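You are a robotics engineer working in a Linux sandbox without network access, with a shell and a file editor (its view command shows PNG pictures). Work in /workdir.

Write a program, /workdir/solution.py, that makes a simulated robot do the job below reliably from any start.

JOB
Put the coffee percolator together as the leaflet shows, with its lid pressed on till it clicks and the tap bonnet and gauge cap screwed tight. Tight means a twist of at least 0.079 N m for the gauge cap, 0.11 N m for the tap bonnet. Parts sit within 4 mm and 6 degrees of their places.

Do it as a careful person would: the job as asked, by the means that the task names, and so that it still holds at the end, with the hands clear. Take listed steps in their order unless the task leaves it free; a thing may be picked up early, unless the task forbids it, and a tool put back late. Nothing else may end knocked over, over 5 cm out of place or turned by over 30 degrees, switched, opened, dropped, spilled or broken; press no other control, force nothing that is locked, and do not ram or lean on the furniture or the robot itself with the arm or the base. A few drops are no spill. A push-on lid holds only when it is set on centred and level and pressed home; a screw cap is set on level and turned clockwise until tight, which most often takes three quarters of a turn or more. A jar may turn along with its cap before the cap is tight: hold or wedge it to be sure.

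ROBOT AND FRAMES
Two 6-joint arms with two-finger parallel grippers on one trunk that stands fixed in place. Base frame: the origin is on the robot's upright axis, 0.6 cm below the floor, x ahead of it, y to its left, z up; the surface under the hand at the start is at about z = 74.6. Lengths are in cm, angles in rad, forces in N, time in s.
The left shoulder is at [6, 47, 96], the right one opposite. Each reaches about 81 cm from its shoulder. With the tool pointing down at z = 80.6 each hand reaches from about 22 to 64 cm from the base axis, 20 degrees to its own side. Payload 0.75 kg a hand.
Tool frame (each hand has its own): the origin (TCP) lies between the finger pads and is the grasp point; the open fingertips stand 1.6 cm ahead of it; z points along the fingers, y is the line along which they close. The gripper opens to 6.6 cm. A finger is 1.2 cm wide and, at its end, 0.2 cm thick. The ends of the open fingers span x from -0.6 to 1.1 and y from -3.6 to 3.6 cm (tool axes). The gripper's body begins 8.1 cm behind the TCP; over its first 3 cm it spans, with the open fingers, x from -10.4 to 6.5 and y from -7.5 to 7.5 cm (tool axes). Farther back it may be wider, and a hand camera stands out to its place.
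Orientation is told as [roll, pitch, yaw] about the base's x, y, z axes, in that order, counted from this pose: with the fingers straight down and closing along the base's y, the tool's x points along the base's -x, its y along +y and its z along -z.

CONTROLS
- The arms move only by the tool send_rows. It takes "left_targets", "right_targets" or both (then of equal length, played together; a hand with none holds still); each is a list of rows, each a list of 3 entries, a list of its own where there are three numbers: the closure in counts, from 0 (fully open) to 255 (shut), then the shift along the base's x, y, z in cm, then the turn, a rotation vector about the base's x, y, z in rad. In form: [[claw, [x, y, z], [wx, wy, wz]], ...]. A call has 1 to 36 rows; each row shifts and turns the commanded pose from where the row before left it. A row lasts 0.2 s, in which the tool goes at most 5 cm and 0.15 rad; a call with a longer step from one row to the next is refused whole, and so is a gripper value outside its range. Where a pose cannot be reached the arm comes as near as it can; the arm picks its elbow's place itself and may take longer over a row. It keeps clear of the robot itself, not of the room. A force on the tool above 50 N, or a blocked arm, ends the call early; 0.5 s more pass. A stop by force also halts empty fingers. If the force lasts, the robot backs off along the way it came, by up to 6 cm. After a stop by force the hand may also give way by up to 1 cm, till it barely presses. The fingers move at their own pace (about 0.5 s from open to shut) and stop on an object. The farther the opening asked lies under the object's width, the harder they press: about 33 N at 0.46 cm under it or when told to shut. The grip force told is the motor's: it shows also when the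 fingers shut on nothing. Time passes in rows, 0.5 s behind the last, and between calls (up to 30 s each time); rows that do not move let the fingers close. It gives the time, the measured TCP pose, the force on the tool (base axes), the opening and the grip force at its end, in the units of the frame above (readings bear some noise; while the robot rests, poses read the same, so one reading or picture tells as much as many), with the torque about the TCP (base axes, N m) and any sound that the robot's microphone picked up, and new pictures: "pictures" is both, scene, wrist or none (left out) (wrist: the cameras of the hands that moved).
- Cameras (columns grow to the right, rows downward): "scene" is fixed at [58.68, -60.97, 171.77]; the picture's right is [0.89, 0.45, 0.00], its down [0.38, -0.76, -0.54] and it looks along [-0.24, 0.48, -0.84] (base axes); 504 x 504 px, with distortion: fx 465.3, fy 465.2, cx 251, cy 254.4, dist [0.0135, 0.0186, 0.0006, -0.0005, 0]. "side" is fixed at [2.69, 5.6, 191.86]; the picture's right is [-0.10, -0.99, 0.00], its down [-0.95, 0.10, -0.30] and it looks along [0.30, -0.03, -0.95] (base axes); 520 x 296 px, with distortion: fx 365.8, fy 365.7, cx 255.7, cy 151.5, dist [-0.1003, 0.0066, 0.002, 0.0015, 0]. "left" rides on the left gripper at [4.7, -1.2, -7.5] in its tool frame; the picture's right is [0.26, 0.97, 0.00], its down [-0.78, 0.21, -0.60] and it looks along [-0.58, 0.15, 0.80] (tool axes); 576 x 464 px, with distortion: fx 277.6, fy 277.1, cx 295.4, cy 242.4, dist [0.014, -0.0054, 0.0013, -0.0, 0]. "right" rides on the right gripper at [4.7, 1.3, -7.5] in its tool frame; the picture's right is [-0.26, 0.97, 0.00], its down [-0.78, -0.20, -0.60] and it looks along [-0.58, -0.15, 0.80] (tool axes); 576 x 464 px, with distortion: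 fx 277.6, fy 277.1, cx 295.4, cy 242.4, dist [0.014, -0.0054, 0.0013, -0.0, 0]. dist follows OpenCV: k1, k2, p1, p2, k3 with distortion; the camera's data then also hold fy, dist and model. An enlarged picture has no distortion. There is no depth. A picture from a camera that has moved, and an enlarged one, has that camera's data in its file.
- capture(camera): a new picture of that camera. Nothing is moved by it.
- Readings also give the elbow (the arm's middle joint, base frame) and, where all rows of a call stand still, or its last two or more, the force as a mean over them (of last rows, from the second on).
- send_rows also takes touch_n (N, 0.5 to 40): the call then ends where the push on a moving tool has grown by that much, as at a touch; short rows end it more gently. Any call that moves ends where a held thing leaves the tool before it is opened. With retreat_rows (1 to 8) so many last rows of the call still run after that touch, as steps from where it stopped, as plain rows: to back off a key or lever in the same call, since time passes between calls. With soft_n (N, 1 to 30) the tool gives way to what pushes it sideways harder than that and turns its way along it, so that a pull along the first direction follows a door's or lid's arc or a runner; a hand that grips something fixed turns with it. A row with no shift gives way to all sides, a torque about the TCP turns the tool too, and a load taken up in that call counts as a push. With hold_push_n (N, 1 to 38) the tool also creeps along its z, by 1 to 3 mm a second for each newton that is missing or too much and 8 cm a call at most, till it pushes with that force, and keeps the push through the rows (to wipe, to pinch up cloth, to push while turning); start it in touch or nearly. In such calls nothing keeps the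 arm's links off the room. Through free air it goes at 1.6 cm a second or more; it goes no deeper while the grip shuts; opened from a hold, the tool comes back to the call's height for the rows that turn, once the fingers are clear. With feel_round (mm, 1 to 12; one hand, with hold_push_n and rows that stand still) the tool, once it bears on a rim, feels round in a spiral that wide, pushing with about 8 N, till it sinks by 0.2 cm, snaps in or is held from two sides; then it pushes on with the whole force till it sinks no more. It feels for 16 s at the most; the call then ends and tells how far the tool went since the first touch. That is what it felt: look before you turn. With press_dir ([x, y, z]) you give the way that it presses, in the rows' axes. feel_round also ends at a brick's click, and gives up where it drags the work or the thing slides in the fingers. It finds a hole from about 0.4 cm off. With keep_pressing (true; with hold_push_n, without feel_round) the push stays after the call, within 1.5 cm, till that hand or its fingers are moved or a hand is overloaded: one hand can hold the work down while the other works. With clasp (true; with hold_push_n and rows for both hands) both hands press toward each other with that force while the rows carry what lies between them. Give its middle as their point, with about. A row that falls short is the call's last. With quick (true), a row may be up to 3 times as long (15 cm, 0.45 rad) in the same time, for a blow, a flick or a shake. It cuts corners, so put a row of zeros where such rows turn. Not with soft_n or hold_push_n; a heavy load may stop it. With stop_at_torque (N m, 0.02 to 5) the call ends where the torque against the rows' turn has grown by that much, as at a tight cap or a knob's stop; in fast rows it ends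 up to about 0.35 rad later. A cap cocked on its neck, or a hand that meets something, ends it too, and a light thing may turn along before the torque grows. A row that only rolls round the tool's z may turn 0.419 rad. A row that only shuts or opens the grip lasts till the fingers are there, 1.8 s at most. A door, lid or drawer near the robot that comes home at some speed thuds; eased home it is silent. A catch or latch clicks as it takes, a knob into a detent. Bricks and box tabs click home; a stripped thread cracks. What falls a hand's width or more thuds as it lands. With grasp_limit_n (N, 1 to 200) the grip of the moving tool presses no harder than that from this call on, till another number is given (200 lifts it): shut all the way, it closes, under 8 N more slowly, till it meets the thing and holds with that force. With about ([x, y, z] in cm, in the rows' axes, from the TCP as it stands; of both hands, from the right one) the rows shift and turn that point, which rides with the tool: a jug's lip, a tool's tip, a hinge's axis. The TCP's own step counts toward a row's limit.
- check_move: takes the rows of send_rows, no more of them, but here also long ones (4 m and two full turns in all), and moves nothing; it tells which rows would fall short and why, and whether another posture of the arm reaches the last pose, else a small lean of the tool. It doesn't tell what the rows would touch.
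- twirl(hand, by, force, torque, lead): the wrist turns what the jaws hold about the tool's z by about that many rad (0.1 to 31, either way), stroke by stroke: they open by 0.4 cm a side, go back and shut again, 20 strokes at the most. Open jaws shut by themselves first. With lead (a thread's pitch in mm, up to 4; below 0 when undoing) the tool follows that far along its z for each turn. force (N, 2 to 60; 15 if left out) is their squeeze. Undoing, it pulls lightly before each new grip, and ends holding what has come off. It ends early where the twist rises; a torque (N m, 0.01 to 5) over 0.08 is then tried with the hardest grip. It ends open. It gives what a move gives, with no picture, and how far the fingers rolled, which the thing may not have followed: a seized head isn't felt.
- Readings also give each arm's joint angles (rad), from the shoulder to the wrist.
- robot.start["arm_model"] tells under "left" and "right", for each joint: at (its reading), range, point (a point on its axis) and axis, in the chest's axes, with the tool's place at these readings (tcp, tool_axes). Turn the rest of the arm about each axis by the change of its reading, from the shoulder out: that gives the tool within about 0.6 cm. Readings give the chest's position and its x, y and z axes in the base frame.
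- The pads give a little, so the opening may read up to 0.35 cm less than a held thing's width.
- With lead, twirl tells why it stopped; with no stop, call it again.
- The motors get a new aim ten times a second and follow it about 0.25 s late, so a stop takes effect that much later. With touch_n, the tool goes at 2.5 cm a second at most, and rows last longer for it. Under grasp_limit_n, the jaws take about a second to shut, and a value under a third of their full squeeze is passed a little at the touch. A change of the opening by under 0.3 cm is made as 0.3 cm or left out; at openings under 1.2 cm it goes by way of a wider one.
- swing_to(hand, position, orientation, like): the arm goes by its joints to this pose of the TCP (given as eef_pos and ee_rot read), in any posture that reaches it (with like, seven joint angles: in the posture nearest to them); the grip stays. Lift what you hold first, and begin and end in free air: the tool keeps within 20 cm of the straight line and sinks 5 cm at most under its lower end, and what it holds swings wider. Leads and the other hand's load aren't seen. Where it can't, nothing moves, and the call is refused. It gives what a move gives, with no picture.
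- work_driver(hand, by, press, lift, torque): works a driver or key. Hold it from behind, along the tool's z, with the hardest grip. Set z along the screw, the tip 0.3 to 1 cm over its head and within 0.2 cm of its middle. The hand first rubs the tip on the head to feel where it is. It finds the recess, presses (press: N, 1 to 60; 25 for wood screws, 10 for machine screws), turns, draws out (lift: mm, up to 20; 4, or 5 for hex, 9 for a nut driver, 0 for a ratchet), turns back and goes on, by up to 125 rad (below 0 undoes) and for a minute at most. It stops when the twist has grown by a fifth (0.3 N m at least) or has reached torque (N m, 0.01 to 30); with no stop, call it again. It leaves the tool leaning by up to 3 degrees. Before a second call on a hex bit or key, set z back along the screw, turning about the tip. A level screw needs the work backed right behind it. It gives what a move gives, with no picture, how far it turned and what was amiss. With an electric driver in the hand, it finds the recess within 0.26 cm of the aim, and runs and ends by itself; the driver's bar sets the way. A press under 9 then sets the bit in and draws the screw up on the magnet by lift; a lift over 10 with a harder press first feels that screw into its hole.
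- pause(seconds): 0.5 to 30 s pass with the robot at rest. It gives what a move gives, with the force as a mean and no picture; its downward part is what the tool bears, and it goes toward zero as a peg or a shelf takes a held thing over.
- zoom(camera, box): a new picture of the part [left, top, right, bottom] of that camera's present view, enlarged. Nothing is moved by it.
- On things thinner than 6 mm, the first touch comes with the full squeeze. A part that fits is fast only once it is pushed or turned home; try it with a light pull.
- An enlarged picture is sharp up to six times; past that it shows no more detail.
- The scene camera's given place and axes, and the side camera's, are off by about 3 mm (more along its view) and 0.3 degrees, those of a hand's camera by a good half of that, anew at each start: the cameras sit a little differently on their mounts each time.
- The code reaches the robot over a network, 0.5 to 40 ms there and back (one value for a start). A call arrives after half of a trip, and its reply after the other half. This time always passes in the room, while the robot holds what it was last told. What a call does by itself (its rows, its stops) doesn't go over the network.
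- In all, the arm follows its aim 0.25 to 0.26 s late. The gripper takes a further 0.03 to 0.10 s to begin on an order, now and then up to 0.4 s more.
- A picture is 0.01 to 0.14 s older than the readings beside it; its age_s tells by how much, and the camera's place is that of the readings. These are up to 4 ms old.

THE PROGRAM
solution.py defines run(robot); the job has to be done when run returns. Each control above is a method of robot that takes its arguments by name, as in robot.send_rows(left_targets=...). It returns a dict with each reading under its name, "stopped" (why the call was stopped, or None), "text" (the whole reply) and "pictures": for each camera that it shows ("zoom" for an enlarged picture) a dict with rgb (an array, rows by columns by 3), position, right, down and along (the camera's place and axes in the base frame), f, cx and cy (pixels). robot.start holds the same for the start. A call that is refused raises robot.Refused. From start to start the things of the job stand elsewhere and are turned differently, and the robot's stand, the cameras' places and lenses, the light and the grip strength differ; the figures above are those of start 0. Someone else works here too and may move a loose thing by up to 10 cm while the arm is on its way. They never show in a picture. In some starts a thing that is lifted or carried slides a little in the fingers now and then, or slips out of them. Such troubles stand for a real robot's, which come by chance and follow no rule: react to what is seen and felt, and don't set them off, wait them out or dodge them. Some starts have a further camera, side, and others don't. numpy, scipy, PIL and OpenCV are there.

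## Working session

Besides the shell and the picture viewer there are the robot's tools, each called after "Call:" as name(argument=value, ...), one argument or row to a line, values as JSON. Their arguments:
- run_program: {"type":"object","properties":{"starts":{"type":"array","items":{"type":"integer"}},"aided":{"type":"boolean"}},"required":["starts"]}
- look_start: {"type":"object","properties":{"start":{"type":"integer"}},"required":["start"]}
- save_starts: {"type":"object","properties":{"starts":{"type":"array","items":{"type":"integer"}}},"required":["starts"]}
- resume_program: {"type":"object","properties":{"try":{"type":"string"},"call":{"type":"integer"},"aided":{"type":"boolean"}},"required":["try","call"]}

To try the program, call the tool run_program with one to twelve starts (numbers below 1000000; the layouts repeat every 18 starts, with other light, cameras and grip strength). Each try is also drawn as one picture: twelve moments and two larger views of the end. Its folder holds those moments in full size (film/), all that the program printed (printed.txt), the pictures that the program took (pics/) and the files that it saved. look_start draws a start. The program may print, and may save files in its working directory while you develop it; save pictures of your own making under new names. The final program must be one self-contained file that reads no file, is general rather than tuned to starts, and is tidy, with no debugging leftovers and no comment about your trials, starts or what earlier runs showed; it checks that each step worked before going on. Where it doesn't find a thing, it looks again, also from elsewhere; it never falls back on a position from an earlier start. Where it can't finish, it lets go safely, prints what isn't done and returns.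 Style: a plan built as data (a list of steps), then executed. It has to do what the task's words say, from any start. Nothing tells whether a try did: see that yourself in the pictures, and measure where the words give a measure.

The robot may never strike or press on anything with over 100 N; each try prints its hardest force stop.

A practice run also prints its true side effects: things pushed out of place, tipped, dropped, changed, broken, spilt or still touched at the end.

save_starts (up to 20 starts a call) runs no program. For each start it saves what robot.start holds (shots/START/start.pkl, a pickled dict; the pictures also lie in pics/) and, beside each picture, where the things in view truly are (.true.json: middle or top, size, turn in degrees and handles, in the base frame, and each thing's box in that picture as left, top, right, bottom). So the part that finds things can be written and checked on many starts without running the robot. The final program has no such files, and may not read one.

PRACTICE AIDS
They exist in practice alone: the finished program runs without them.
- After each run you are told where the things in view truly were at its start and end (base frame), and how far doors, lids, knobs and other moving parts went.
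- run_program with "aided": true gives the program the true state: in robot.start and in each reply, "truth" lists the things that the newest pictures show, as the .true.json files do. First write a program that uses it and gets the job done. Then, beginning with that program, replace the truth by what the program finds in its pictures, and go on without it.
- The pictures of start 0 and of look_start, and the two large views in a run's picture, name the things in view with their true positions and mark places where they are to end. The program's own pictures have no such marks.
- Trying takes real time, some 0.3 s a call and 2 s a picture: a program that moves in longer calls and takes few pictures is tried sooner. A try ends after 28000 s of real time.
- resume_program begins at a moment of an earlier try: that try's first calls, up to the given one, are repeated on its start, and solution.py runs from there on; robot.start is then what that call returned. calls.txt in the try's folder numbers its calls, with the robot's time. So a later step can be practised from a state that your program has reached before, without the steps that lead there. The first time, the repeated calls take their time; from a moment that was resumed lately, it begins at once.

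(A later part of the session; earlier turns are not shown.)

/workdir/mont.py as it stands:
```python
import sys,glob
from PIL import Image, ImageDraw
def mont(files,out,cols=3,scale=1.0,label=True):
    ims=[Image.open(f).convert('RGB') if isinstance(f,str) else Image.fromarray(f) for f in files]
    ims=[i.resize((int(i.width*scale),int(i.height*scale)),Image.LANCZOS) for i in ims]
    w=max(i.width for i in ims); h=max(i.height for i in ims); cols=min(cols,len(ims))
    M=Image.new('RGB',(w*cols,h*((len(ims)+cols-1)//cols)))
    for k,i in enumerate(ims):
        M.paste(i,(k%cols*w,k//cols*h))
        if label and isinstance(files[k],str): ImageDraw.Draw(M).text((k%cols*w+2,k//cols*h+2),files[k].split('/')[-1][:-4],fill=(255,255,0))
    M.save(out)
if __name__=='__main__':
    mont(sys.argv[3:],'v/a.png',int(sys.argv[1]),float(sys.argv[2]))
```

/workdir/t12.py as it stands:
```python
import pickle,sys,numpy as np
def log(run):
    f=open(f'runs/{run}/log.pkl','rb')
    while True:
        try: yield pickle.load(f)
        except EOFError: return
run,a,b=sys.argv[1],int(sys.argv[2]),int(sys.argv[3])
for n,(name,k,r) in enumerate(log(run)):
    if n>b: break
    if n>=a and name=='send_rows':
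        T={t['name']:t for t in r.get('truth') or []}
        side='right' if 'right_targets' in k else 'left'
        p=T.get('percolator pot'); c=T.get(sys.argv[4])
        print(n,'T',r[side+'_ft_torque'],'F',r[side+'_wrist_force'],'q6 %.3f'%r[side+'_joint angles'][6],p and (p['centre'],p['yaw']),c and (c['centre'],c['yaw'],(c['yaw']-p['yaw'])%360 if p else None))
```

```bash
cd /workdir && cat parts/f_planning.py parts/d_things.py
```

```text
# --------------------------------------------------------------------------- keeping clear

HAND_BLOCKS = [Block((0, 0, -9.0), (4.0, 15.0, 3.1)), Block((-0.9, 0, -12), (4.8, 4.0, 6.0)),
               Block((-4.1, 0, -9.8), (4.4, 4.0, 2.4), -25 * DEG), Block((-8.4, 0, -11.7), (4.4, 5.2, 3.0), -25 * DEG)]


@functools.lru_cache(64)
def hand_points(arm, opening):
    """Points on the outline of a hand in its tool frame."""
    camera = Block((5.2, math.copysign(1.35, arm.mount[1, 3]), -8.2), (1.8, 2.0, 1.8), -37 * DEG)
    edges = [np.linspace(piece[:4], piece[4:], 1 + int(piece[0, 2] - piece[4, 2]), endpoint=False).reshape(-1, 3)
             for piece in finger_pieces(opening)]
    return np.concatenate(edges + [block.points(1.4, faces=True) for block in HAND_BLOCKS + [camera]])


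def clearance(arm, q, points, things):
    """The least distance of an arm, with the given points riding on its tool, from the things.

    The points of the hand's body count as balls, so that no thin wall passes between them.
    """
    tool = arm.forward(q)
    outline = carry(tool, points)
    wrist = tool[..., :3, 3] - arm.hand * tool[..., :3, 2]
    links = np.concatenate([np.linspace(wrist + 4 * tool[..., :3, 2], wrist, 2, axis=-2),
                            np.linspace(wrist, arm.elbow(q), 10, axis=-2)], -2)
    hand = (distance_to(things, outline) - 0.55 * (points[:, 2] < -6.9)).min(-1)
    return np.minimum(hand, 2 * (distance_to(things, links).min(-1) - 3.5))


def cheapest_path(lengths, start, choose_end):
    """The nodes of a graph from the start to the end that is chosen by the costs of getting there; none if cut off."""
    totals, before = csgraph.dijkstra(lengths, directed=False, indices=start, return_predecessors=True)
    way = [choose_end(totals)]
    while way[0] != start and way[0] >= 0:
        way.insert(0, before[way[0]])
    return way if way[0] == start else []


def way_stations(arm, start, goal):
    """Joint angles over and behind the straight way from the start to the goal."""
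    for q in np.linspace(start, goal, 5):
        pose, out = arm.forward(q), heading(q[0])
        for up, back, tip in [(3, 0, 0), (7, 0, 0), (7, 5, 0), (12, 1, 0), (17, 4, 0), (17, 4, 0.3), (24, 0, 0),
                              (14, 12, 0), (24, 10, 0), (32, 12, 0), (2, 10, 0)]:
            yield arm.solve(frame(pose[:3, 3] + up * Z - back * out, about(np.cross(out, Z), tip) @ pose[:3, :3]))
        yield arm.solve(backed(pose, APPROACH))
        yield np.array([q[0], -0.35, 1.6, 0, 1.6, q[5]])


def escape(arm, q, room):
    """Joint angles that lead step by step out of a tight place, upward and toward the shoulder."""
    random = np.random.default_rng(0)
    for stride in np.linspace(0.7, 2.0, 14):
        tries = q + stride * random.uniform(-1, 1, (70, 6)) * [0.03, 0.04, 0.07, 0.1, 0.1, 0.15]
        worth = np.minimum(room(tries), 3) + 0.15 * arm.forward(tries)[:, 2, 3] - 5 * tries[:, 1]
        q = tries[np.argmax(worth + 100 * np.minimum(arm.margin(tries) - 0.02, 0))]
        yield q


def find_way(arm, goal, points, things, table):
    """Joint angles by way of which an arm gets to its goal with room to spare, or None."""
    def room(q):
        return np.minimum(clearance(arm, q, points, things), carry(arm.forward(q), points)[..., 2].min(-1) - table)

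    def shortest(stations, spare):
        stations = np.array(stations)
        nodes = np.r_[ends, stations[(arm.margin(stations) > 0) & is_clear(stations, spare)]]
        places = arm.forward(nodes)[:, :3, 3]
        lengths, checked = norm(places[:, None] - places) + 4 * norm(nodes[:, None] - nodes) + 3, set()
        while len(way := cheapest_path(lengths, 0, lambda totals: 1)):
            for a, b in zip(way, way[1:]):
                q = np.linspace(nodes[a], nodes[b], 3 + int(lengths[a, b] / min(spare, 1.2)))
                if (a, b) not in checked and not all(is_clear(q[first::4], spare).all() for first in (2, 0, 1, 3)):
                    lengths[a, b] = lengths[b, a] = np.inf
                    break
                checked.add((a, b))
            else:
                return nodes[way[1:]]
        return None

    def is_clear(q, spare):
        away = norm(arm.forward(q)[:, None, :3, 3] - arm.forward(ends)[:, :3, 3])
        return room(q) >= np.minimum(spare, (room_at_ends - 0.15 + min(0.12, 0.08 * spare) * away).min(1))

    ends = np.array([arm.joints, goal])
    room_at_ends, stations = room(ends), list(way_stations(arm, *ends))
    way = shortest(stations, 2.5)
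    if way is None:
        stations += [q for end in ends for q in escape(arm, end, room)]
    for spare in (1.5, 0.6):
        way = shortest(stations, spare) if way is None else way
    return way


# --------------------------------------------------------------------------- choosing grasps and places

PAD = np.array([0.33, 0, 1.25])
PITCHES, MAX_LEAN = np.arange(-180, 180, 7.5) * DEG, 74 * DEG
TURNS = frame(axes=about(Z, np.arange(0, 360, 15) * DEG))
APPROACH = 6.0


def grasps(grip, pitches, pad=PAD):
    """Poses of the tool in a thing's frame, by pitch about the line of closing and by turn about the thing's axis."""
    axes = about(Z, np.array(grip.turns) * DEG) @ about(Y, pitches)[:, None] @ FINGERS_DOWN
    return frame(grip.place, axes) @ frame(-pad)


def backed(pose, by):
    return pose @ frame(-by * Z)


def lean(pose):
    return angle_between(pose[..., :3, 2], -Z)


def strain(arm, poses, points, things, table, reserve=1.0):
    """How awkward each pose of the tool is for the arm; infinite where it lacks a reserve of reach or of room."""
    q = arm.solve(poses)
    margin = arm.margin(q)
    usable = (margin > 0.05 * reserve) & (lean(poses) < MAX_LEAN - 0.1 * reserve)
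    usable[usable] = (carry(poses[usable], points)[..., 2] + 0.05 * points[:, 2]).min(-1) > table + 0.04
    room = clearance(arm, q[usable], points, things)
    cost = np.full(usable.shape, np.inf)
    awkwardness = 0.5 / np.clip(room, 0.1, 3) + 0.12 / margin[usable] + 0.4 * np.abs(q[usable, 3])
    cost[usable] = np.where(room > 0.3 * reserve - 0.15, awkwardness, np.inf)
    return cost


def worst_strain(arm, stages, *setting):
    """The greatest strain over the stages of each move."""
    cost = np.zeros(stages[0].shape[:-2])
    for poses in stages:
        left = np.isfinite(cost)
        if left.any():
            cost[left] = np.maximum(cost[left], strain(arm, poses[left], *setting))
    return cost


def picking_strain(arm, thing, grip, grasp, others, table):
    """How awkward each grasp is; one that has been tried at this place before counts as worse."""
    poses, points = thing.pose @ grasp, hand_points(arm, min(grip.width + grip.gape, OPEN))
    stages = poses, backed(poses, APPROACH), shifted(poses, 4 * Z), backed(poses, APPROACH / 2)
    cost = worst_strain(arm, stages, points, others, table) + 10 * np.abs(poses[..., 2, 1])
    cost += sum(2 * np.exp(-np.sum(((poses - tried) * [2, 2, 2, 0.4]) ** 2, (-2, -1))) for tried in arm.tried)
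    left = np.isfinite(cost)
    cost[left] += np.where(thing.shape.distance(carry(grasp[left], points)).min(-1) > 0.05, 0, np.inf)
    return cost


def placing_strain(arm, grip, poses, heights, *setting):
    points = hand_points(arm, grip.width + grip.berth)
    return worst_strain(arm, [shifted(poses, height * Z) for height in heights], points, *setting)


@dataclass
class Carry:
    """A way to take a thing somewhere: the tool's pose in the thing's frame is its grasp."""
    cost: float
    arm: Arm = None
    thing: Thing = None
    grip: Grip = None
    grasp: np.ndarray = None


def pickings(arms, thing, grips, others, table, on_axis=False):
    """For each arm, grip and pitch, the least awkward way to lift the thing, best first; none if the pot covers it."""
    ends, ways = [thing], []
    raised = carry(shifted(thing.pose, np.outer((0, 1.5, 3, 4.5), Z)), thing.shape.points)
    gaps = distance_to([other for other in others if other.shape is POT], raised).min(1)
    if gaps.min() < min(gaps[0] - 0.3, 0.7):
        return ways
    if thing.shape.reversible and thing.axis[2] < 0.9:
        ends.append(Thing(thing.shape, thing.pose @ frame(thing.shape.height * Z, about(X, math.pi))))
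    for arm, end, grip in itertools.product(arms, ends, grips):
        options = grasps(grip, np.zeros(1), PAD * Z) if on_axis else grasps(grip, PITCHES)
        for costs, choices in zip(picking_strain(arm, end, grip, options, others, table), options):
            if np.isfinite(costs.min()):
                ways.append(Carry(costs.min() + 3 / grip.gape, arm, end, grip, choices[costs.argmin()]))
    return sorted(ways, key=lambda way: way.cost)


def plan_carry(ways, goal, drop, others, table):
    """The best of the ways to lift a thing with which it can also be lowered onto the goal from so high above."""
    best = Carry(np.inf)
    for way in ways:
        poses = goal @ TURNS @ way.grasp
        costs = way.cost + 3 * lean(poses) ** 2 + 10 * np.abs(poses[:, 2, 1])
        hopeful = costs < best.cost
        costs = costs[hopeful] + placing_strain(way.arm, way.grip, poses[hopeful], (0, drop, drop / 2), others, table)
        if costs.min(initial=np.inf) < best.cost:
            best = replace(way, cost=costs.min())
    return best


def free_spots(thing, arms, bench, others):
    """Places on the table with room for the thing, some way apart; the handiest come first."""
    radius = thing.shape.radius
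    x, y = np.meshgrid(np.arange(radius + 4, TABLE_DEPTH, 2.0), np.arange(-50, 51, 2.0))
    spots = carry(bench.pose, np.stack([x, y, 0 * x], -1).reshape(-1, 3))
    ring = radius * heading(np.arange(0, math.tau, 0.4))
    points = np.concatenate([share * ring + height * Z for share in (0.3, 1) for height in (0.3, 7, 15)])
    room = distance_to(others, spots[:, None] + points).min(1)
    stretch = np.min([np.abs(norm((spots - arm.shoulder)[:, :2]) - 40) for arm in arms], axis=0)
    costs = np.where(room > 1.5, 0.1 * norm(spots - thing.place) + 0.1 * stretch - room, np.inf)
    chosen = []
    while np.isfinite(costs.min()):
        chosen.append(spots[costs.argmin()])
        costs[norm(spots - chosen[-1]) < 4.5] = np.inf
    return chosen


POT_WALL = np.concatenate([8.3 * heading(np.arange(0, math.tau, 0.15)) + height * Z for height in (0.3, 5, 19)])
POT_FITTINGS = POT.points[norm(POT.points[:, :2]) > 9][::5]


def crowding(poses, thing, room=8.0):
    """By how much the wall or the tap of the pot in these poses leaves less room round a thing than a hand needs."""
    x, y, _ = np.moveaxis(carry(inverse(poses), thing.middle[None])[..., 0, :], -1, 0)
    extent = norm((carry(thing.pose, thing.shape.points) - thing.middle)[:, :2]).max()
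    return np.maximum(room + max(extent - 4, 0) - np.minimum(np.hypot(x, y) - 7, np.hypot(x - np.clip(x, 0, TAP_X), y)), 0)


def pot_route(pot, bench, fixed, loose, shortfall):
    """Poses through which the pot slides to where the shortfall is least and its tap is over the table.

    It crosses loose things only if it must, and stays put if there is little to gain.
    """
    steps = np.meshgrid(np.arange(-17, 4) * 1.5, np.arange(-15, 16) * 1.5, np.arange(-22, 23) * 10 * DEG, indexing="ij")
    states = np.stack(steps, -1)

    def poses_at(values):
        return frame(pot.place + values * [1, 1, 0], about(Z, values[..., 2]) @ pot.pose[:3, :3])

    def room(things):
        fittings = np.array([distance_to(things, carry(slab, POT_FITTINGS)).min(-1) for slab in poses])
        return np.minimum(distance_to(things, carry(poses[:, :, :1], POT_WALL)).min(-1), 0.7 * fittings).ravel()

    poses, start = poses_at(states), norm(states).argmin()
    from_edge = carry(inverse(bench.pose), poses[..., :3, 3].reshape(-1, 3))[:, 0] - 8.3
    firm, soft = np.minimum(room(fixed), from_edge), room(loose)
    toll = 1 + np.maximum(2.5 - np.minimum(firm, soft), 0) ** 2 + 15 * (soft < 0.9)
    toll[firm < min(0.9, firm[start] - 0.1)] = 1e6
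    pairs = cKDTree(states.reshape(-1, 3) / [1.5, 1.5, 10 * DEG]).query_pairs(1.8, output_type="ndarray").T
    lengths = norm(np.subtract(*states.reshape(-1, 3)[pairs]) * [1, 1, 8]) * toll[pairs].mean(0)
    overhang = np.maximum(5 - carry(inverse(bench.pose) @ poses, TAP_X * X[None])[..., 0, 0], 0)
    at_end = 3 * toll + (20 * shortfall(poses) + 4 * overhang + 2 * sum(crowding(poses, thing) ** 2 for thing in loose)).ravel()
    at_end[start] -= 40
    way = cheapest_path(coo_matrix((lengths, pairs), (toll.size,) * 2), start, lambda totals: np.argmin(totals + at_end))
    route = states.reshape(-1, 3)[way]
    route[1:-1] = (route[:-2] + 2 * route[1:-1] + route[2:]) / 4
    return poses_at(route)


def plan_drag(arms, route, riders, others, table):
    """The grasp that takes the pot farthest along its route, and the number of poses it gets through."""
    best, reached = Carry(np.inf), 0
    pot = Thing(POT, route[0])
    for arm in arms:
        for grip in (grip for grip in POT.grips if distance_to(riders, carry(pot.pose, np.array([grip.place]))) > 2):
            options = grasps(grip, PITCHES[np.abs(PITCHES) < 46 * DEG]).reshape(-1, 4, 4)
            cost = picking_strain(arm, pot, grip, options, riders + others, table) + grip.place[2] / 3 + 3 * options[:, 2, 2]
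            for grasp, first in zip(options[np.isfinite(cost)], cost[np.isfinite(cost)]):
                along = placing_strain(arm, grip, route @ grasp, (0, 3), others, table)
                count = int(np.cumprod(along < 3).sum())
                total = first + along[:count].max(initial=0) + (len(route) - count) + 4 * (count < len(route))
                if count > 1 and total < best.cost:
                    best, reached = Carry(total, arm, pot, grip, grasp), count
    return best, reached


# --------------------------------------------------------------------------- the things of the job

GAUGE_X, TAP_X, FLOOR, LID_HOME, THREAD_PITCH = 12.0, 17.5, 6.0, 19.2, 0.17
POT = Shape("percolator pot", [
    Round(8.0, 6.2, 20, bore=7.7, edges="tsij"), Round(8.0, 5.0, 6.2, edges=""), Round(8.26, 0, 5.0),
    Round(2.8, 6.9, 7.0, bore=2.43, edges="i"), Round(2.8, 6.2, 6.25, bore=2.05, edges="i"),
    Block((0, 9.35, 16.7), (4.8, 2.7, 1.7)), Block((0, -9.35, 16.7), (4.8, 2.7, 1.7)),
    Block((12.3, 0, 7.05), (8.6, 1.45, 1.05), edges="x"),
    Round(1.49, 6.4, 8.1, bore=1.03, x=TAP_X, edges="tbs"), Round(1.3, 8.1, 8.9, bore=1.03, x=TAP_X, edges="tsi"),
    Round(1.1, 5.8, 6.6, x=TAP_X, edges=""), Round(0.6, 4.2, 5.8, x=TAP_X, edges="bs"),
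    Round(1.04, 6.2, 9.0, bore=0.88, x=GAUGE_X), Round(0.9, 6.2, 7.0, x=GAUGE_X, edges=""),
    Block((9.5, 0, 16.2), (3.0, 1.18, 0.5), edges="x"),
    Round(1.24, 15.8, 16.6, bore=0.64, x=GAUGE_X, edges="tbs"), Round(0.9, 16.6, 17.4, bore=0.64, x=GAUGE_X)],
    [Rest(20.0)],
    [Grip((TAP_X, 0, 7.2), 3.0, (0, 180)), Grip((0, 9.7, 16.7), 4.8, (90, 270)), Grip((0, -9.7, 16.7), 4.8, (90, 270))],
    period=360, sure=0.16)
STEM = Shape("pump stem", [
    Round(2.0, 0, 0.7), Round(2.0, 0.7, 1.7, taper=1.5, edges="s"), Round(1.05, 4.2, 4.5, edges="t"),
    Round(0.49, 1.7, 13.2, edges="s"), Round(0.49, 13.2, 13.5, taper=0.15, edges="t")],
    [Rest(0.7), Rest(1.2, 96.9, 2.07)], [Grip((0, 0, 11.9), 1.0)], [Grip((0, 0, z), 1.0) for z in (3, 6, 9)])
SPRING = Shape("stem spring", [Round(0.79, 0, 2.05, bore=0.67)],
               [Rest(2.05), Rest(0.9, 90, 0.83)], [Grip((0, 0, 1.3), 1.65)], reversible=True)
BASKET = Shape("coffee basket", [
    Round(5.2, 0, 4.5, bore=5.03, edges="tsi"), Round(5.1, 0, 0.2, bore=0.56, edges=""), Round(0.8, 0, 4.5, bore=0.56, edges="tsi")],
    [Rest(4.5)], [Grip((0, 0, 3.3), 1.6, gape=1.8)])
SPREADER = Shape("water spreader", [Round(5.4, 0, 0.3, bore=0.56, edges="t"), Round(1.1, 0.3, 1.4, bore=0.56)],
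                 [Rest(0.3)], [Grip((0, 0, 0.95), 2.2)])
LID = Shape("percolator lid", [
    Round(7.6, 0, 0.6, edges=""), Round(8.28, 0.6, 1.05, edges="t"), Round(8.28, 1.05, 2.25, taper=7.1, edges=""),
    Round(1.14, 2.25, 3.3, edges="bs"), Round(1.74, 3.3, 4.4, edges="bs"), Round(1.74, 4.4, 4.6, taper=0.1, edges="t")],
    [Rest(1.05)], [Grip((0, 0, 3.8), 3.5)])
LIDDED_POT = replace(POT, rests=[Rest(LID_HOME + 1.05)], solids=POT.solids + [
    replace(solid, low=solid.low + LID_HOME, high=solid.high + LID_HOME) for solid in LID.solids])
SEAL = Shape("tap seal", [
    Round(0.8, 0, 0.4, taper=-0.2, edges="bs"), Round(1.0, 0.4, 1.8, edges="bs"), Round(1.0, 1.8, 2.2, taper=0.2, edges="ts")],
    [Rest(2.2), Rest(1.0, 90, 1.0)], [Grip((0, 0, 1.7), 2.0)], reversible=True, colour="orange")
BONNET = Shape("tap bonnet", [
    Round(1.83, 0, 2.1, bore=1.38, edges="tbs"), Round(1.8, 1.4, 2.1, edges=""), Block((0, 0, 3.6), (1.44, 0.74, 3.0))],
    [Rest(1.8, 90, 1.8), Rest(1.5, 108, 2.35, steady=False), Rest(2.1)],
    [Grip((0, 0, 3.9), 0.8, (0, 180), 1.8, 1.8)], [Grip((0, 0, 1.2), 3.7)],
    period=180, colour="black", sure=0.16)
TUBE = Shape("gauge tube", [
    Round(0.5, 0, 0.4, bore=0.4, taper=-0.1, edges="bs"), Round(0.6, 0.4, 10, bore=0.4, edges="s"),
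    Round(0.6, 10, 10.4, bore=0.4, taper=0.1, edges="tsi"),
    *(Round(0.61, band - 0.04, band + 0.04, bore=0.4, edges="tb", sight=20) for band in (2.6, 3.9, 5.2, 6.5, 7.8))],
    [Rest(0.6, 90, 0.6), Rest(10.4, steady=False)], [Grip((0, 0, 9.4), 1.2)], [Grip((0, 0, z), 1.2) for z in (5.2, 7.5)], reversible=True)
CAP = Shape("gauge cap", [Round(1.32, 0, 2.1, bore=0.98, edges="tbs"), Round(1.3, 1.4, 2.1, edges="")],
            [Rest(2.1), Rest(1.4, 90, 1.36)], [Grip((0, 0, 1.15), 2.75, gape=1.8, berth=1.4)], colour="black", sure=0.16)
HOLDER = Shape("tube holder", [Block((0, 0, 1.5), (5, 5, 3))], [Rest(3.0)], period=90)

# The table with its two leaflets, and the room to keep out of around them; the origin is mid front edge.
TABLE_DEPTH, TABLE_WIDTH = 46.0, 119.8
BENCH = Shape("table", [
    Block((37, 0, -0.02), (74, TABLE_WIDTH, 0.04), edges="xy"), Block((36.6, -37, 0.15), (19.2, 42.1, 0.3), edges="xy"),
    Block((35.3, 37, 13.5), (0.2, 42.1, 30.1), 30 * DEG, edges="yz"),
    Block((38.7, -37, 13.5), (0.2, 42.1, 30.1), -30 * DEG, edges="yz")])
SURROUNDINGS = Shape("surroundings", BENCH.solids[1:] + [
    Block((42, 37, 8), (10, 42, 16)), Block((37, -37, 11), (17, 28, 22)), Block((61, 0, 5), (28, 120, 10)),
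    Block((48, -10.5, 6), (6, 6, 12)), Block((45, 93, 0), (90, 60, 40)), Block((9, 93.5, 16), (13, 60, 32))])
STAND = Shape("robot's stand", [Block((0, 0, 78), (38, 124, 12))])

# The room that an arm takes up as its hand turns over a neck; the origin is the TCP, with x toward the shoulder.
BUSY_ARM = Shape("arm", [Round(4.5, 0, 7), Round(8, 7, 16), Round(11.5, 9, 14.5), Block((22, 0, 36), (56, 12, 40))])


@dataclass(eq=False)
class Seat:
    """Where a part belongs: on the pot or on the stem, so far along the pot's x.

    The heights are those of the part's foot: where it first engages, how deep the hand leads it, and at home.
    The marks are points of the pot to look at, and the twist is what tightens a screwed part, in N m.
    The part hovers so high over the mouth to be lined up, and is first stirred so far where it catches.
    """
    part: Shape
    on: Shape
    x: float
    mouth: float
    depth: float
    home: float
    marks: np.ndarray
    twist: float = 0.0
    hover: float = 2.2
    stir: float = 0.15

    @property
    def over(self):
        return self.mouth + self.hover

    @property
    def inside(self):
        return max(self.mouth - 0.9, self.depth - 0.25)
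```

```bash
cd /workdir && ./o 039_start46 228 262 | cut -c1-220; python3 t12.py 039_start46 236 245 "percolator pot" 2>&1 | tail -15
```

```text
 #231 settle tol 0.350 in 1: [-0.08 -0.23 0.03]
 #238 settle tol 0.100 in 6: [-0.05 -0.08 -0.16]
 #240 hold right pot pitch 8 opening 2.99 q [0.85 0.43 1.85 -0.07 0.75 0.37]
 #242 send_rows stopped in row 7 (right hand): the force on the tool passed its limit at 52 N (the readings are from after the stop); the commanded pose is now the measur
Trouble while trying to lay the spreader on the basket: stopped in row 7 (right hand): the force on the tool passed its limit at 52 N (the readings are from after the sto
 #242 state trouble
 FIND pot 0.35 at [51.46 -7.1 83.41] tilt 0 off [0.51 -0.49 -0.29] next 0.00
 FIND lid 0.66 at [46.41 -30.51 75.71] tilt 0 off [0.21 -0.41 -0.29] next 0.09
 FIND water spreader 0.50 at [41.11 32.41 74.12] tilt 0 off [0.81 -0.39 -0.28] next 0.22
 FIND tube holder 0.59 at [49.89 -49.93 74.95] tilt 0 off [0.09 -0.43 -0.25] next 0.00
236 T [0.0, -0.01, 0.03] F [-0.3, -0.4, 1.3] q6 0.380 ([45.3, -9.2, 83.7], -60.0) ([45.3, -9.2, 83.7], -60.0, 0.0)
237 T [-0.01, -0.02, -0.01] F [2.1, 2.1, -1.7] q6 0.380 ([45.3, -9.2, 83.7], -60.0) ([45.3, -9.2, 83.7], -60.0, 0.0)
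238 T [-0.01, 0.0, -0.01] F [1.2, 1.3, 0.0] q6 0.380 ([45.3, -9.2, 83.7], -60.0) ([45.3, -9.2, 83.7], -60.0, 0.0)
240 T [0.32, 0.07, 0.04] F [2.9, 1.8, -0.3] q6 0.380 ([45.3, -9.2, 83.7], -60.0) ([45.3, -9.2, 83.7], -60.0, 0.0)
241 T [1.92, -1.77, -0.74] F [-15.0, -22.6, 19.4] q6 -0.105 ([46.4, -9.9, 83.9], -51.0) ([46.4, -9.9, 83.9], -51.0, 0.0)
242 T [0.85, -0.68, 0.2] F [-2.1, -2.4, 3.4] q6 -0.246 ([47.4, -9.5, 84.4], -47.0) ([47.4, -9.5, 84.4], -47.0, 0.0)
243 T [1.01, -0.86, -0.08] F [-4.1, -5.6, 4.5] q6 -0.246 ([47.3, -9.6, 84.4], -47.0) ([47.3, -9.6, 84.4], -47.0, 0.0)
244 T [-0.01, 0.02, 0.05] F [0.4, -0.9, -0.6] q6 -0.239 ([47.2, -10.1, 83.7], -47.0) ([47.2, -10.1, 83.7], -47.0, 0.0)
245 T [-0.03, -0.03, 0.02] F [0.3, -0.2, -1.3] q6 -0.239 ([47.2, -10.1, 83.7], -47.0) ([47.2, -10.1, 83.7], -47.0, 0.0)
```

```bash
cd /workdir && cat t12.py off.py | head -90; cat exp/trace.py | head -120; ls runs/039_start46 | head -20
```

```text
import pickle,sys,numpy as np
def log(run):
    f=open(f'runs/{run}/log.pkl','rb')
    while True:
        try: yield pickle.load(f)
        except EOFError: return
run,a,b=sys.argv[1],int(sys.argv[2]),int(sys.argv[3])
for n,(name,k,r) in enumerate(log(run)):
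    if n>b: break
    if n>=a and name=='send_rows':
        T={t['name']:t for t in r.get('truth') or []}
        side='right' if 'right_targets' in k else 'left'
        p=T.get('percolator pot'); c=T.get(sys.argv[4])
        print(n,'T',r[side+'_ft_torque'],'F',r[side+'_wrist_force'],'q6 %.3f'%r[side+'_joint angles'][6],p and (p['centre'],p['yaw']),c and (c['centre'],c['yaw'],(c['yaw']-p['yaw'])%360 if p else None))
import glob,sys
import os
os.system("rm -f v/a.png")
from mont import mont
for f in sorted(glob.glob('/workdir/parts/*.py'))+['/workdir/exp/dev.py']: exec(compile(open(f).read(),f,'exec'))
def load(run):
    L=log_of(run); S=L[0][2]; arms=[Arm(s,S) for s in SIDES]; V=[]; T={}
    for n,(name,k,r) in enumerate(L):
        if 'left_eef_pos' in r:
            for a in arms: a.read(r)
        for a in arms:
            key='zoom' if name=='zoom' and k['camera']==a.side else a.side
            if key in r['pictures']: V.append(View(a,r['pictures'][key])); V[-1].n=n
        for t in r.get('truth',[]): T.setdefault(t['name']+('' if t['name']!='leaflet' else 'LR'[t['centre'][1]<0]),t)
    return arms,V,T
def calibrated(run,upto=1e9):
    f=f'v/c_{run}_{upto}.pkl'; arms,V,T=load(run)
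    if os.path.exists(f):
        for a,d in zip(arms,pickle.load(open(f,'rb'))): a.__dict__.update(d)
    else:
        print('met',calibrate(arms,[v for v in V if 0<v.n<upto and abs(v.centre[0]-V[0].centre[0])<.01])); pickle.dump([a.__dict__ for a in arms],open(f,'wb'))
    for v in V: v.place()
    return arms,V,T
def show_cal(arms):
    for a in arms: print(a.side,a.offsets/DEG,'mount',a.mount[:3,3],rotvec(a.mount[:3,:3]@a.told_mount[:3,:3].T)/DEG,'foot',carry(a.foot,a.shoulder[None])[0]-a.shoulder,rotvec(a.foot[:3,:3])/DEG)
def dims(make,d,pose,views,leeway,sd=.3,reaches=(.2,.15,.12,.1,.08,.06,.05,.04,.03,.02,.02,.015,.015),others=(),fixed=()):
    keys=[k for k in d if k not in fixed]; d=dict(d); th=lambda dd,p:Thing(Shape('x',make(**dd)),p)
    g=globals(); mc=g['mark_count']; g['mark_count']=lambda l:40
    for reach in reaches:
        t=th(d,pose); pivot,moves=leeway.moves(t); J=[];r=[];c=[]
        for s in sightings(t,views,others,pivot,moves):
            w=max(reach*s.scale,.8); o,cl=s.nearest_edges(w); fl=[(s.view.project(th({**d,k:d[k]+1e-6},pose).outline(s.view.eye)[0][s.seen])[0]-s.pixels)*1e6*sd for k in keys]
            J.append(np.sum(np.concatenate([s.flow,fl])*s.normals,-1)/w); r.append(o/w); c.append(cl*s.weights)
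        J=np.concatenate(J,1);r=np.concatenate(r);c=np.concatenate(c); x=np.zeros(len(J))
        for _ in range(4):
            w=c/(1+(r-x@J)**2)**2; H=J*w@J.T+np.eye(len(J)); x=np.linalg.solve(H,J@(w*r))
        pose=moved(t,pivot,x[:len(moves)]@moves).pose
        for k,v in zip(keys,x[len(moves):]): d[k]+=v*sd
    e=np.sqrt(np.diag(np.linalg.inv(H)))[len(moves):]*sd
    print('share %.2f'%(w.sum()/len(w)),pose[:3,3],' '.join(f'{k}={d[k]:.3f}'+'?'*int(s>.04) for k,s in zip(keys,e))); g['mark_count']=mc
    return th(d,pose)
import io
def state(run,n):
    G=globals()
    class U_(pickle.Unpickler):
        def persistent_load(s,k): return None if k=='@robot' else G[k]
    return U_(open(f'runs/{run}/state_{n}.pkl','rb')).load()
def views_of(run,shop,base=0):
    L=log_of(run); V={}
    for a in shop.arms: a.load=None
    for n,(name,k,r) in enumerate(L):
        if 'left_eef_pos' in r:
            for a in shop.arms: a.read(r)
        for a in shop.arms:
            key='zoom' if name=='zoom' and k['camera']==a.side else a.side
            if key in r['pictures']: V[n+base]=View(a,r['pictures'][key])
    return V
def log_of(run):
    L=[]
    with open(f'runs/{run}/log.pkl','rb') as f:
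        try:
            while True:
                x=pickle.load(f); L+=x if isinstance(x,list) else [x]
        except EOFError: return L
def tour_views(L,shop,end):
    views=[]; T={}
    for a in shop.arms: a.load=None
    for n in range(end-15,end+1):
        name,k,r=L[n]
        for t in r.get('truth') or []: T[t['name']]=t
        for a in shop.arms:
            if 'left_eef_pos' in r: a.read(r)
            if a.side in r['pictures'] and name=='send_rows': views.append(View(a,r['pictures'][a.side]))
    return views,T

import io, base64, traceback, sys
G = globals()
class P_(pickle.Pickler):
    def persistent_id(s, o):
        if isinstance(o, Logged): return '@robot'
        if isinstance(o, (type, Shape)):
            for k, v in list(G.items()):
                if v is o and (isinstance(o, Shape) or o.__module__ == Shape.__module__): return k
class U_(pickle.Unpickler):
    def persistent_load(s, k): return s.robot if k == '@robot' else G[k]
def dump(x):
    with open('state_%d.pkl' % RB.n, 'wb') as f: P_(f).dump(x)
FITS = []; SHOP = None
def tr(name):
    for n, k, r in RB.log[::-1]:
        for t in r.get('truth') or []:
            if t['name'] == name: return t
def relt(shape):
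    T = {n: tr(n) for n in (POT.name, shape.name)}
    if not all(T.values()): return None
    W = true_things(T); return (inverse(W[POT].pose) @ W[shape].pose)[:3, 3], T[shape.name]['tilt']
_fit = fit
def fit(thing, views, leeway, others=()):
    r = _fit(thing, views, leeway, others); who = [f.name for f in traceback.extract_stack()[:-1] if f.name not in ('fit_firmly', '<genexpr>')][-1]
    if who != 'check_swivel' and (len(views) < 7 or who == 'locate') and (leeway.shifts[0] != 0.04 or r.share < .35):
        print('    #%d fit %s %s share %.2f n %d d %s turn %s' % (RB.n, who, thing.shape.name, r.share, r.expected, r.thing.place - thing.place, rotvec(r.thing.pose[:3, :3] @ thing.pose[:3, :3].T) / DEG))
        cv2.imwrite('fit_%03d_%s.jpg' % (RB.n, thing.shape.name.split()[-1]), np.hstack([drawn(v, [r.thing], others, crop=1.3) for v in views])[..., ::-1])
    return r
_settle = Body.settle
def settle_(s, arm, goal, point, tol):
    n = RB.n; m = _settle(s, arm, goal, point, tol); print('    #%d settle tol %.3f in %d: %s' % (RB.n, tol, RB.n - n, m)); return m
Body.settle = settle_
_glide = Body.glide
def glide_(s, arm, goal, *a, **k):
    r = _glide(s, arm, goal, *a, **k); who = sys._getframe(1).f_code.co_name
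    if who != 'settle':
        p = arm.load.pose if arm.load else frame()
        print('    #%d glide %s miss %s turn %s F %s' % (RB.n, who, (arm.pose @ p - goal @ p)[:3, 3], rotvec(arm.pose[:3, :3] @ goal[:3, :3].T) / DEG, arm.force), ('in pot %s' % (inverse(s.pot.pose) @ arm.pose @ p)[:3, 3]) if arm.load else '')
    return r
Body.glide = glide_
def wrap_(name, after):
    f = G[name]
    def g(*a, **k):
        r = f(*a, **k); after(r, *a); return r
    G[name] = g
wrap_('take_hold', lambda r, shop, plan: print('  #%d hold %s %s pitch %.0f opening %.2f q %s' % (RB.n, plan.arm.side, plan.thing.shape.name, np.arccos(-plan.grasp[2, 2]) / DEG, plan.arm.opening, plan.arm.joints)))
wrap_('check_load', lambda r, shop, arm: print('  #%d load at %s axis %s' % (RB.n, carry(arm.load.pose, np.array([arm.load.grip.place]))[0], arm.load.pose[:3, 2])))
wrap_('find_on_seat', lambda r, shop, arm, seat, near: print('  #%d SEAT %s' % (RB.n, seat.part.name), r and (r.place - part_at(shop, seat, seat.home).place), r and '%.1f' % (angle_between(r.axis, Z) / DEG), 'true', relt(seat.part)))
wrap_('line_up', lambda r, shop, arm, seat: (dump((shop, STEP, (arm, r))), print('  #%d state lined up' % RB.n)))
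wrap_('sink', lambda r, shop, arm, pose, aim, *_: print('  #%d SUNK %s to %.2f aim %.2f off %s' % (RB.n, arm.load.shape.name, r, aim, (held(arm).place - pose[:3, 3])[:2])))
wrap_('calibrate', lambda r, arms, views: print('  met', r, [a.offsets / DEG for a in arms]))
_find = TableMap.find
def find_(s, shape, others):
    R = sorted(_find(s, shape, others), key=lambda r: -r.share); r = R[0]; t = tr(shape.name); w = t and list(true_things({t['name']: t}).values())[0]
    print('  FIND %s %.2f at %s tilt %.0f' % (shape.name, r.share, r.thing.middle, angle_between(r.thing.axis, Z) / DEG), t and 'off %s' % (r.thing.middle - w.middle), 'next %.2f' % max([o.share for o in R if norm(o.thing.middle - r.thing.middle) > 1.5] + [0])); return R
TableMap.find = find_
_urge = Body.urge
def urge_(s, arm, *a, **k):
    try: return _urge(s, arm, *a, **k)
    finally: print('    #%d urge %s F %s T %s' % (RB.n, sys._getframe(1).f_code.co_name, arm.force, arm.torque), 'in pot %s' % (inverse(s.pot.pose) @ arm.pose @ (arm.load.pose if arm.load else frame(1.6 * Z)))[:3, 3], 'lag', (arm.forward(arm.joints + arm.slack) - arm.pose)[:3, 3])
Body.urge = urge_
def begin(robot):
    global RB, SHOP, STEP
    RB = Logged(robot); extra = None
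    if G.get('STATE'):
        u = U_(io.BytesIO(base64.b64decode(STATE))); u.robot = RB; SHOP, STEP, extra = u.load(); RB.base = BASE
        SHOP.__dict__.setdefault('doubted', []); SHOP.pot_slips = G.get('SLIPS', SHOP.__dict__.get('pot_slips', False)); [a.__dict__.setdefault('tried', []) for a in SHOP.arms]
    else: SHOP, STEP = Workshop(RB), 0
    return SHOP, STEP, extra
_survey = Workshop.survey
def survey_(s, doubted=None):
    _survey(s, doubted); dump((s, STEP, None)); print('  #%d state surveyed' % RB.n)
Workshop.survey = survey_
_free = free_hands
def free_hands(shop):
    dump((shop, STEP, 'trouble')); print('  #%d state trouble' % RB.n); _free(shop)
def steps(shop, first, last=99):
    global STEP
    for STEP in range(first, min(last + 1, len(PLAN))):
        print('== #%d step %d %s  cpu %.0f mem %d %s' % (RB.n, STEP, PLAN[STEP][0], time.process_time(), __import__('resource').getrusage(0).ru_maxrss / 1024, time.strftime('%H:%M'))); dump((shop, STEP, None))
        if not attempt(shop, *PLAN[STEP]):
            attempt(shop, *PLAN[-1]); _print('FAILED at step', STEP); break
    print('== #%d end' % RB.n); dump((shop, STEP + 1, None))
def show_arms(shop):
    for a in shop.arms: print(a.side, a.offsets / DEG)
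_print = print; OUT = []
def print(*a, file=None):
    if file: return _print(*a, file=file)
    if not OUT: OUT.append(open('out.txt', 'w'))
    _print(*a, file=OUT[0], flush=True)
def run(robot):
    try: main(*begin(robot))
    except Exception: print(traceback.format_exc()[-500:]); _print('#%d' % RB.n, traceback.format_exc().split('\n')[-2])
    finally: RB.save()
def main(shop, step, extra):
    if extra == 'trouble': free_hands(shop); shop.survey()
    steps(shop, step, G.get('LAST', 99))
calls.txt
film
film.png
fit_016_tube.jpg
fit_018_pot.jpg
fit_022_pot.jpg
fit_025_pot.jpg
fit_034_pot.jpg
fit_042_pot.jpg
fit_044_stem.jpg
fit_046_stem.jpg
fit_048_stem.jpg
fit_051_stem.jpg
fit_054_stem.jpg
fit_056_pot.jpg
fit_080_stem.jpg
fit_087_stem.jpg
fit_091_spring.jpg
fit_093_spring.jpg
fit_095_spring.jpg
```

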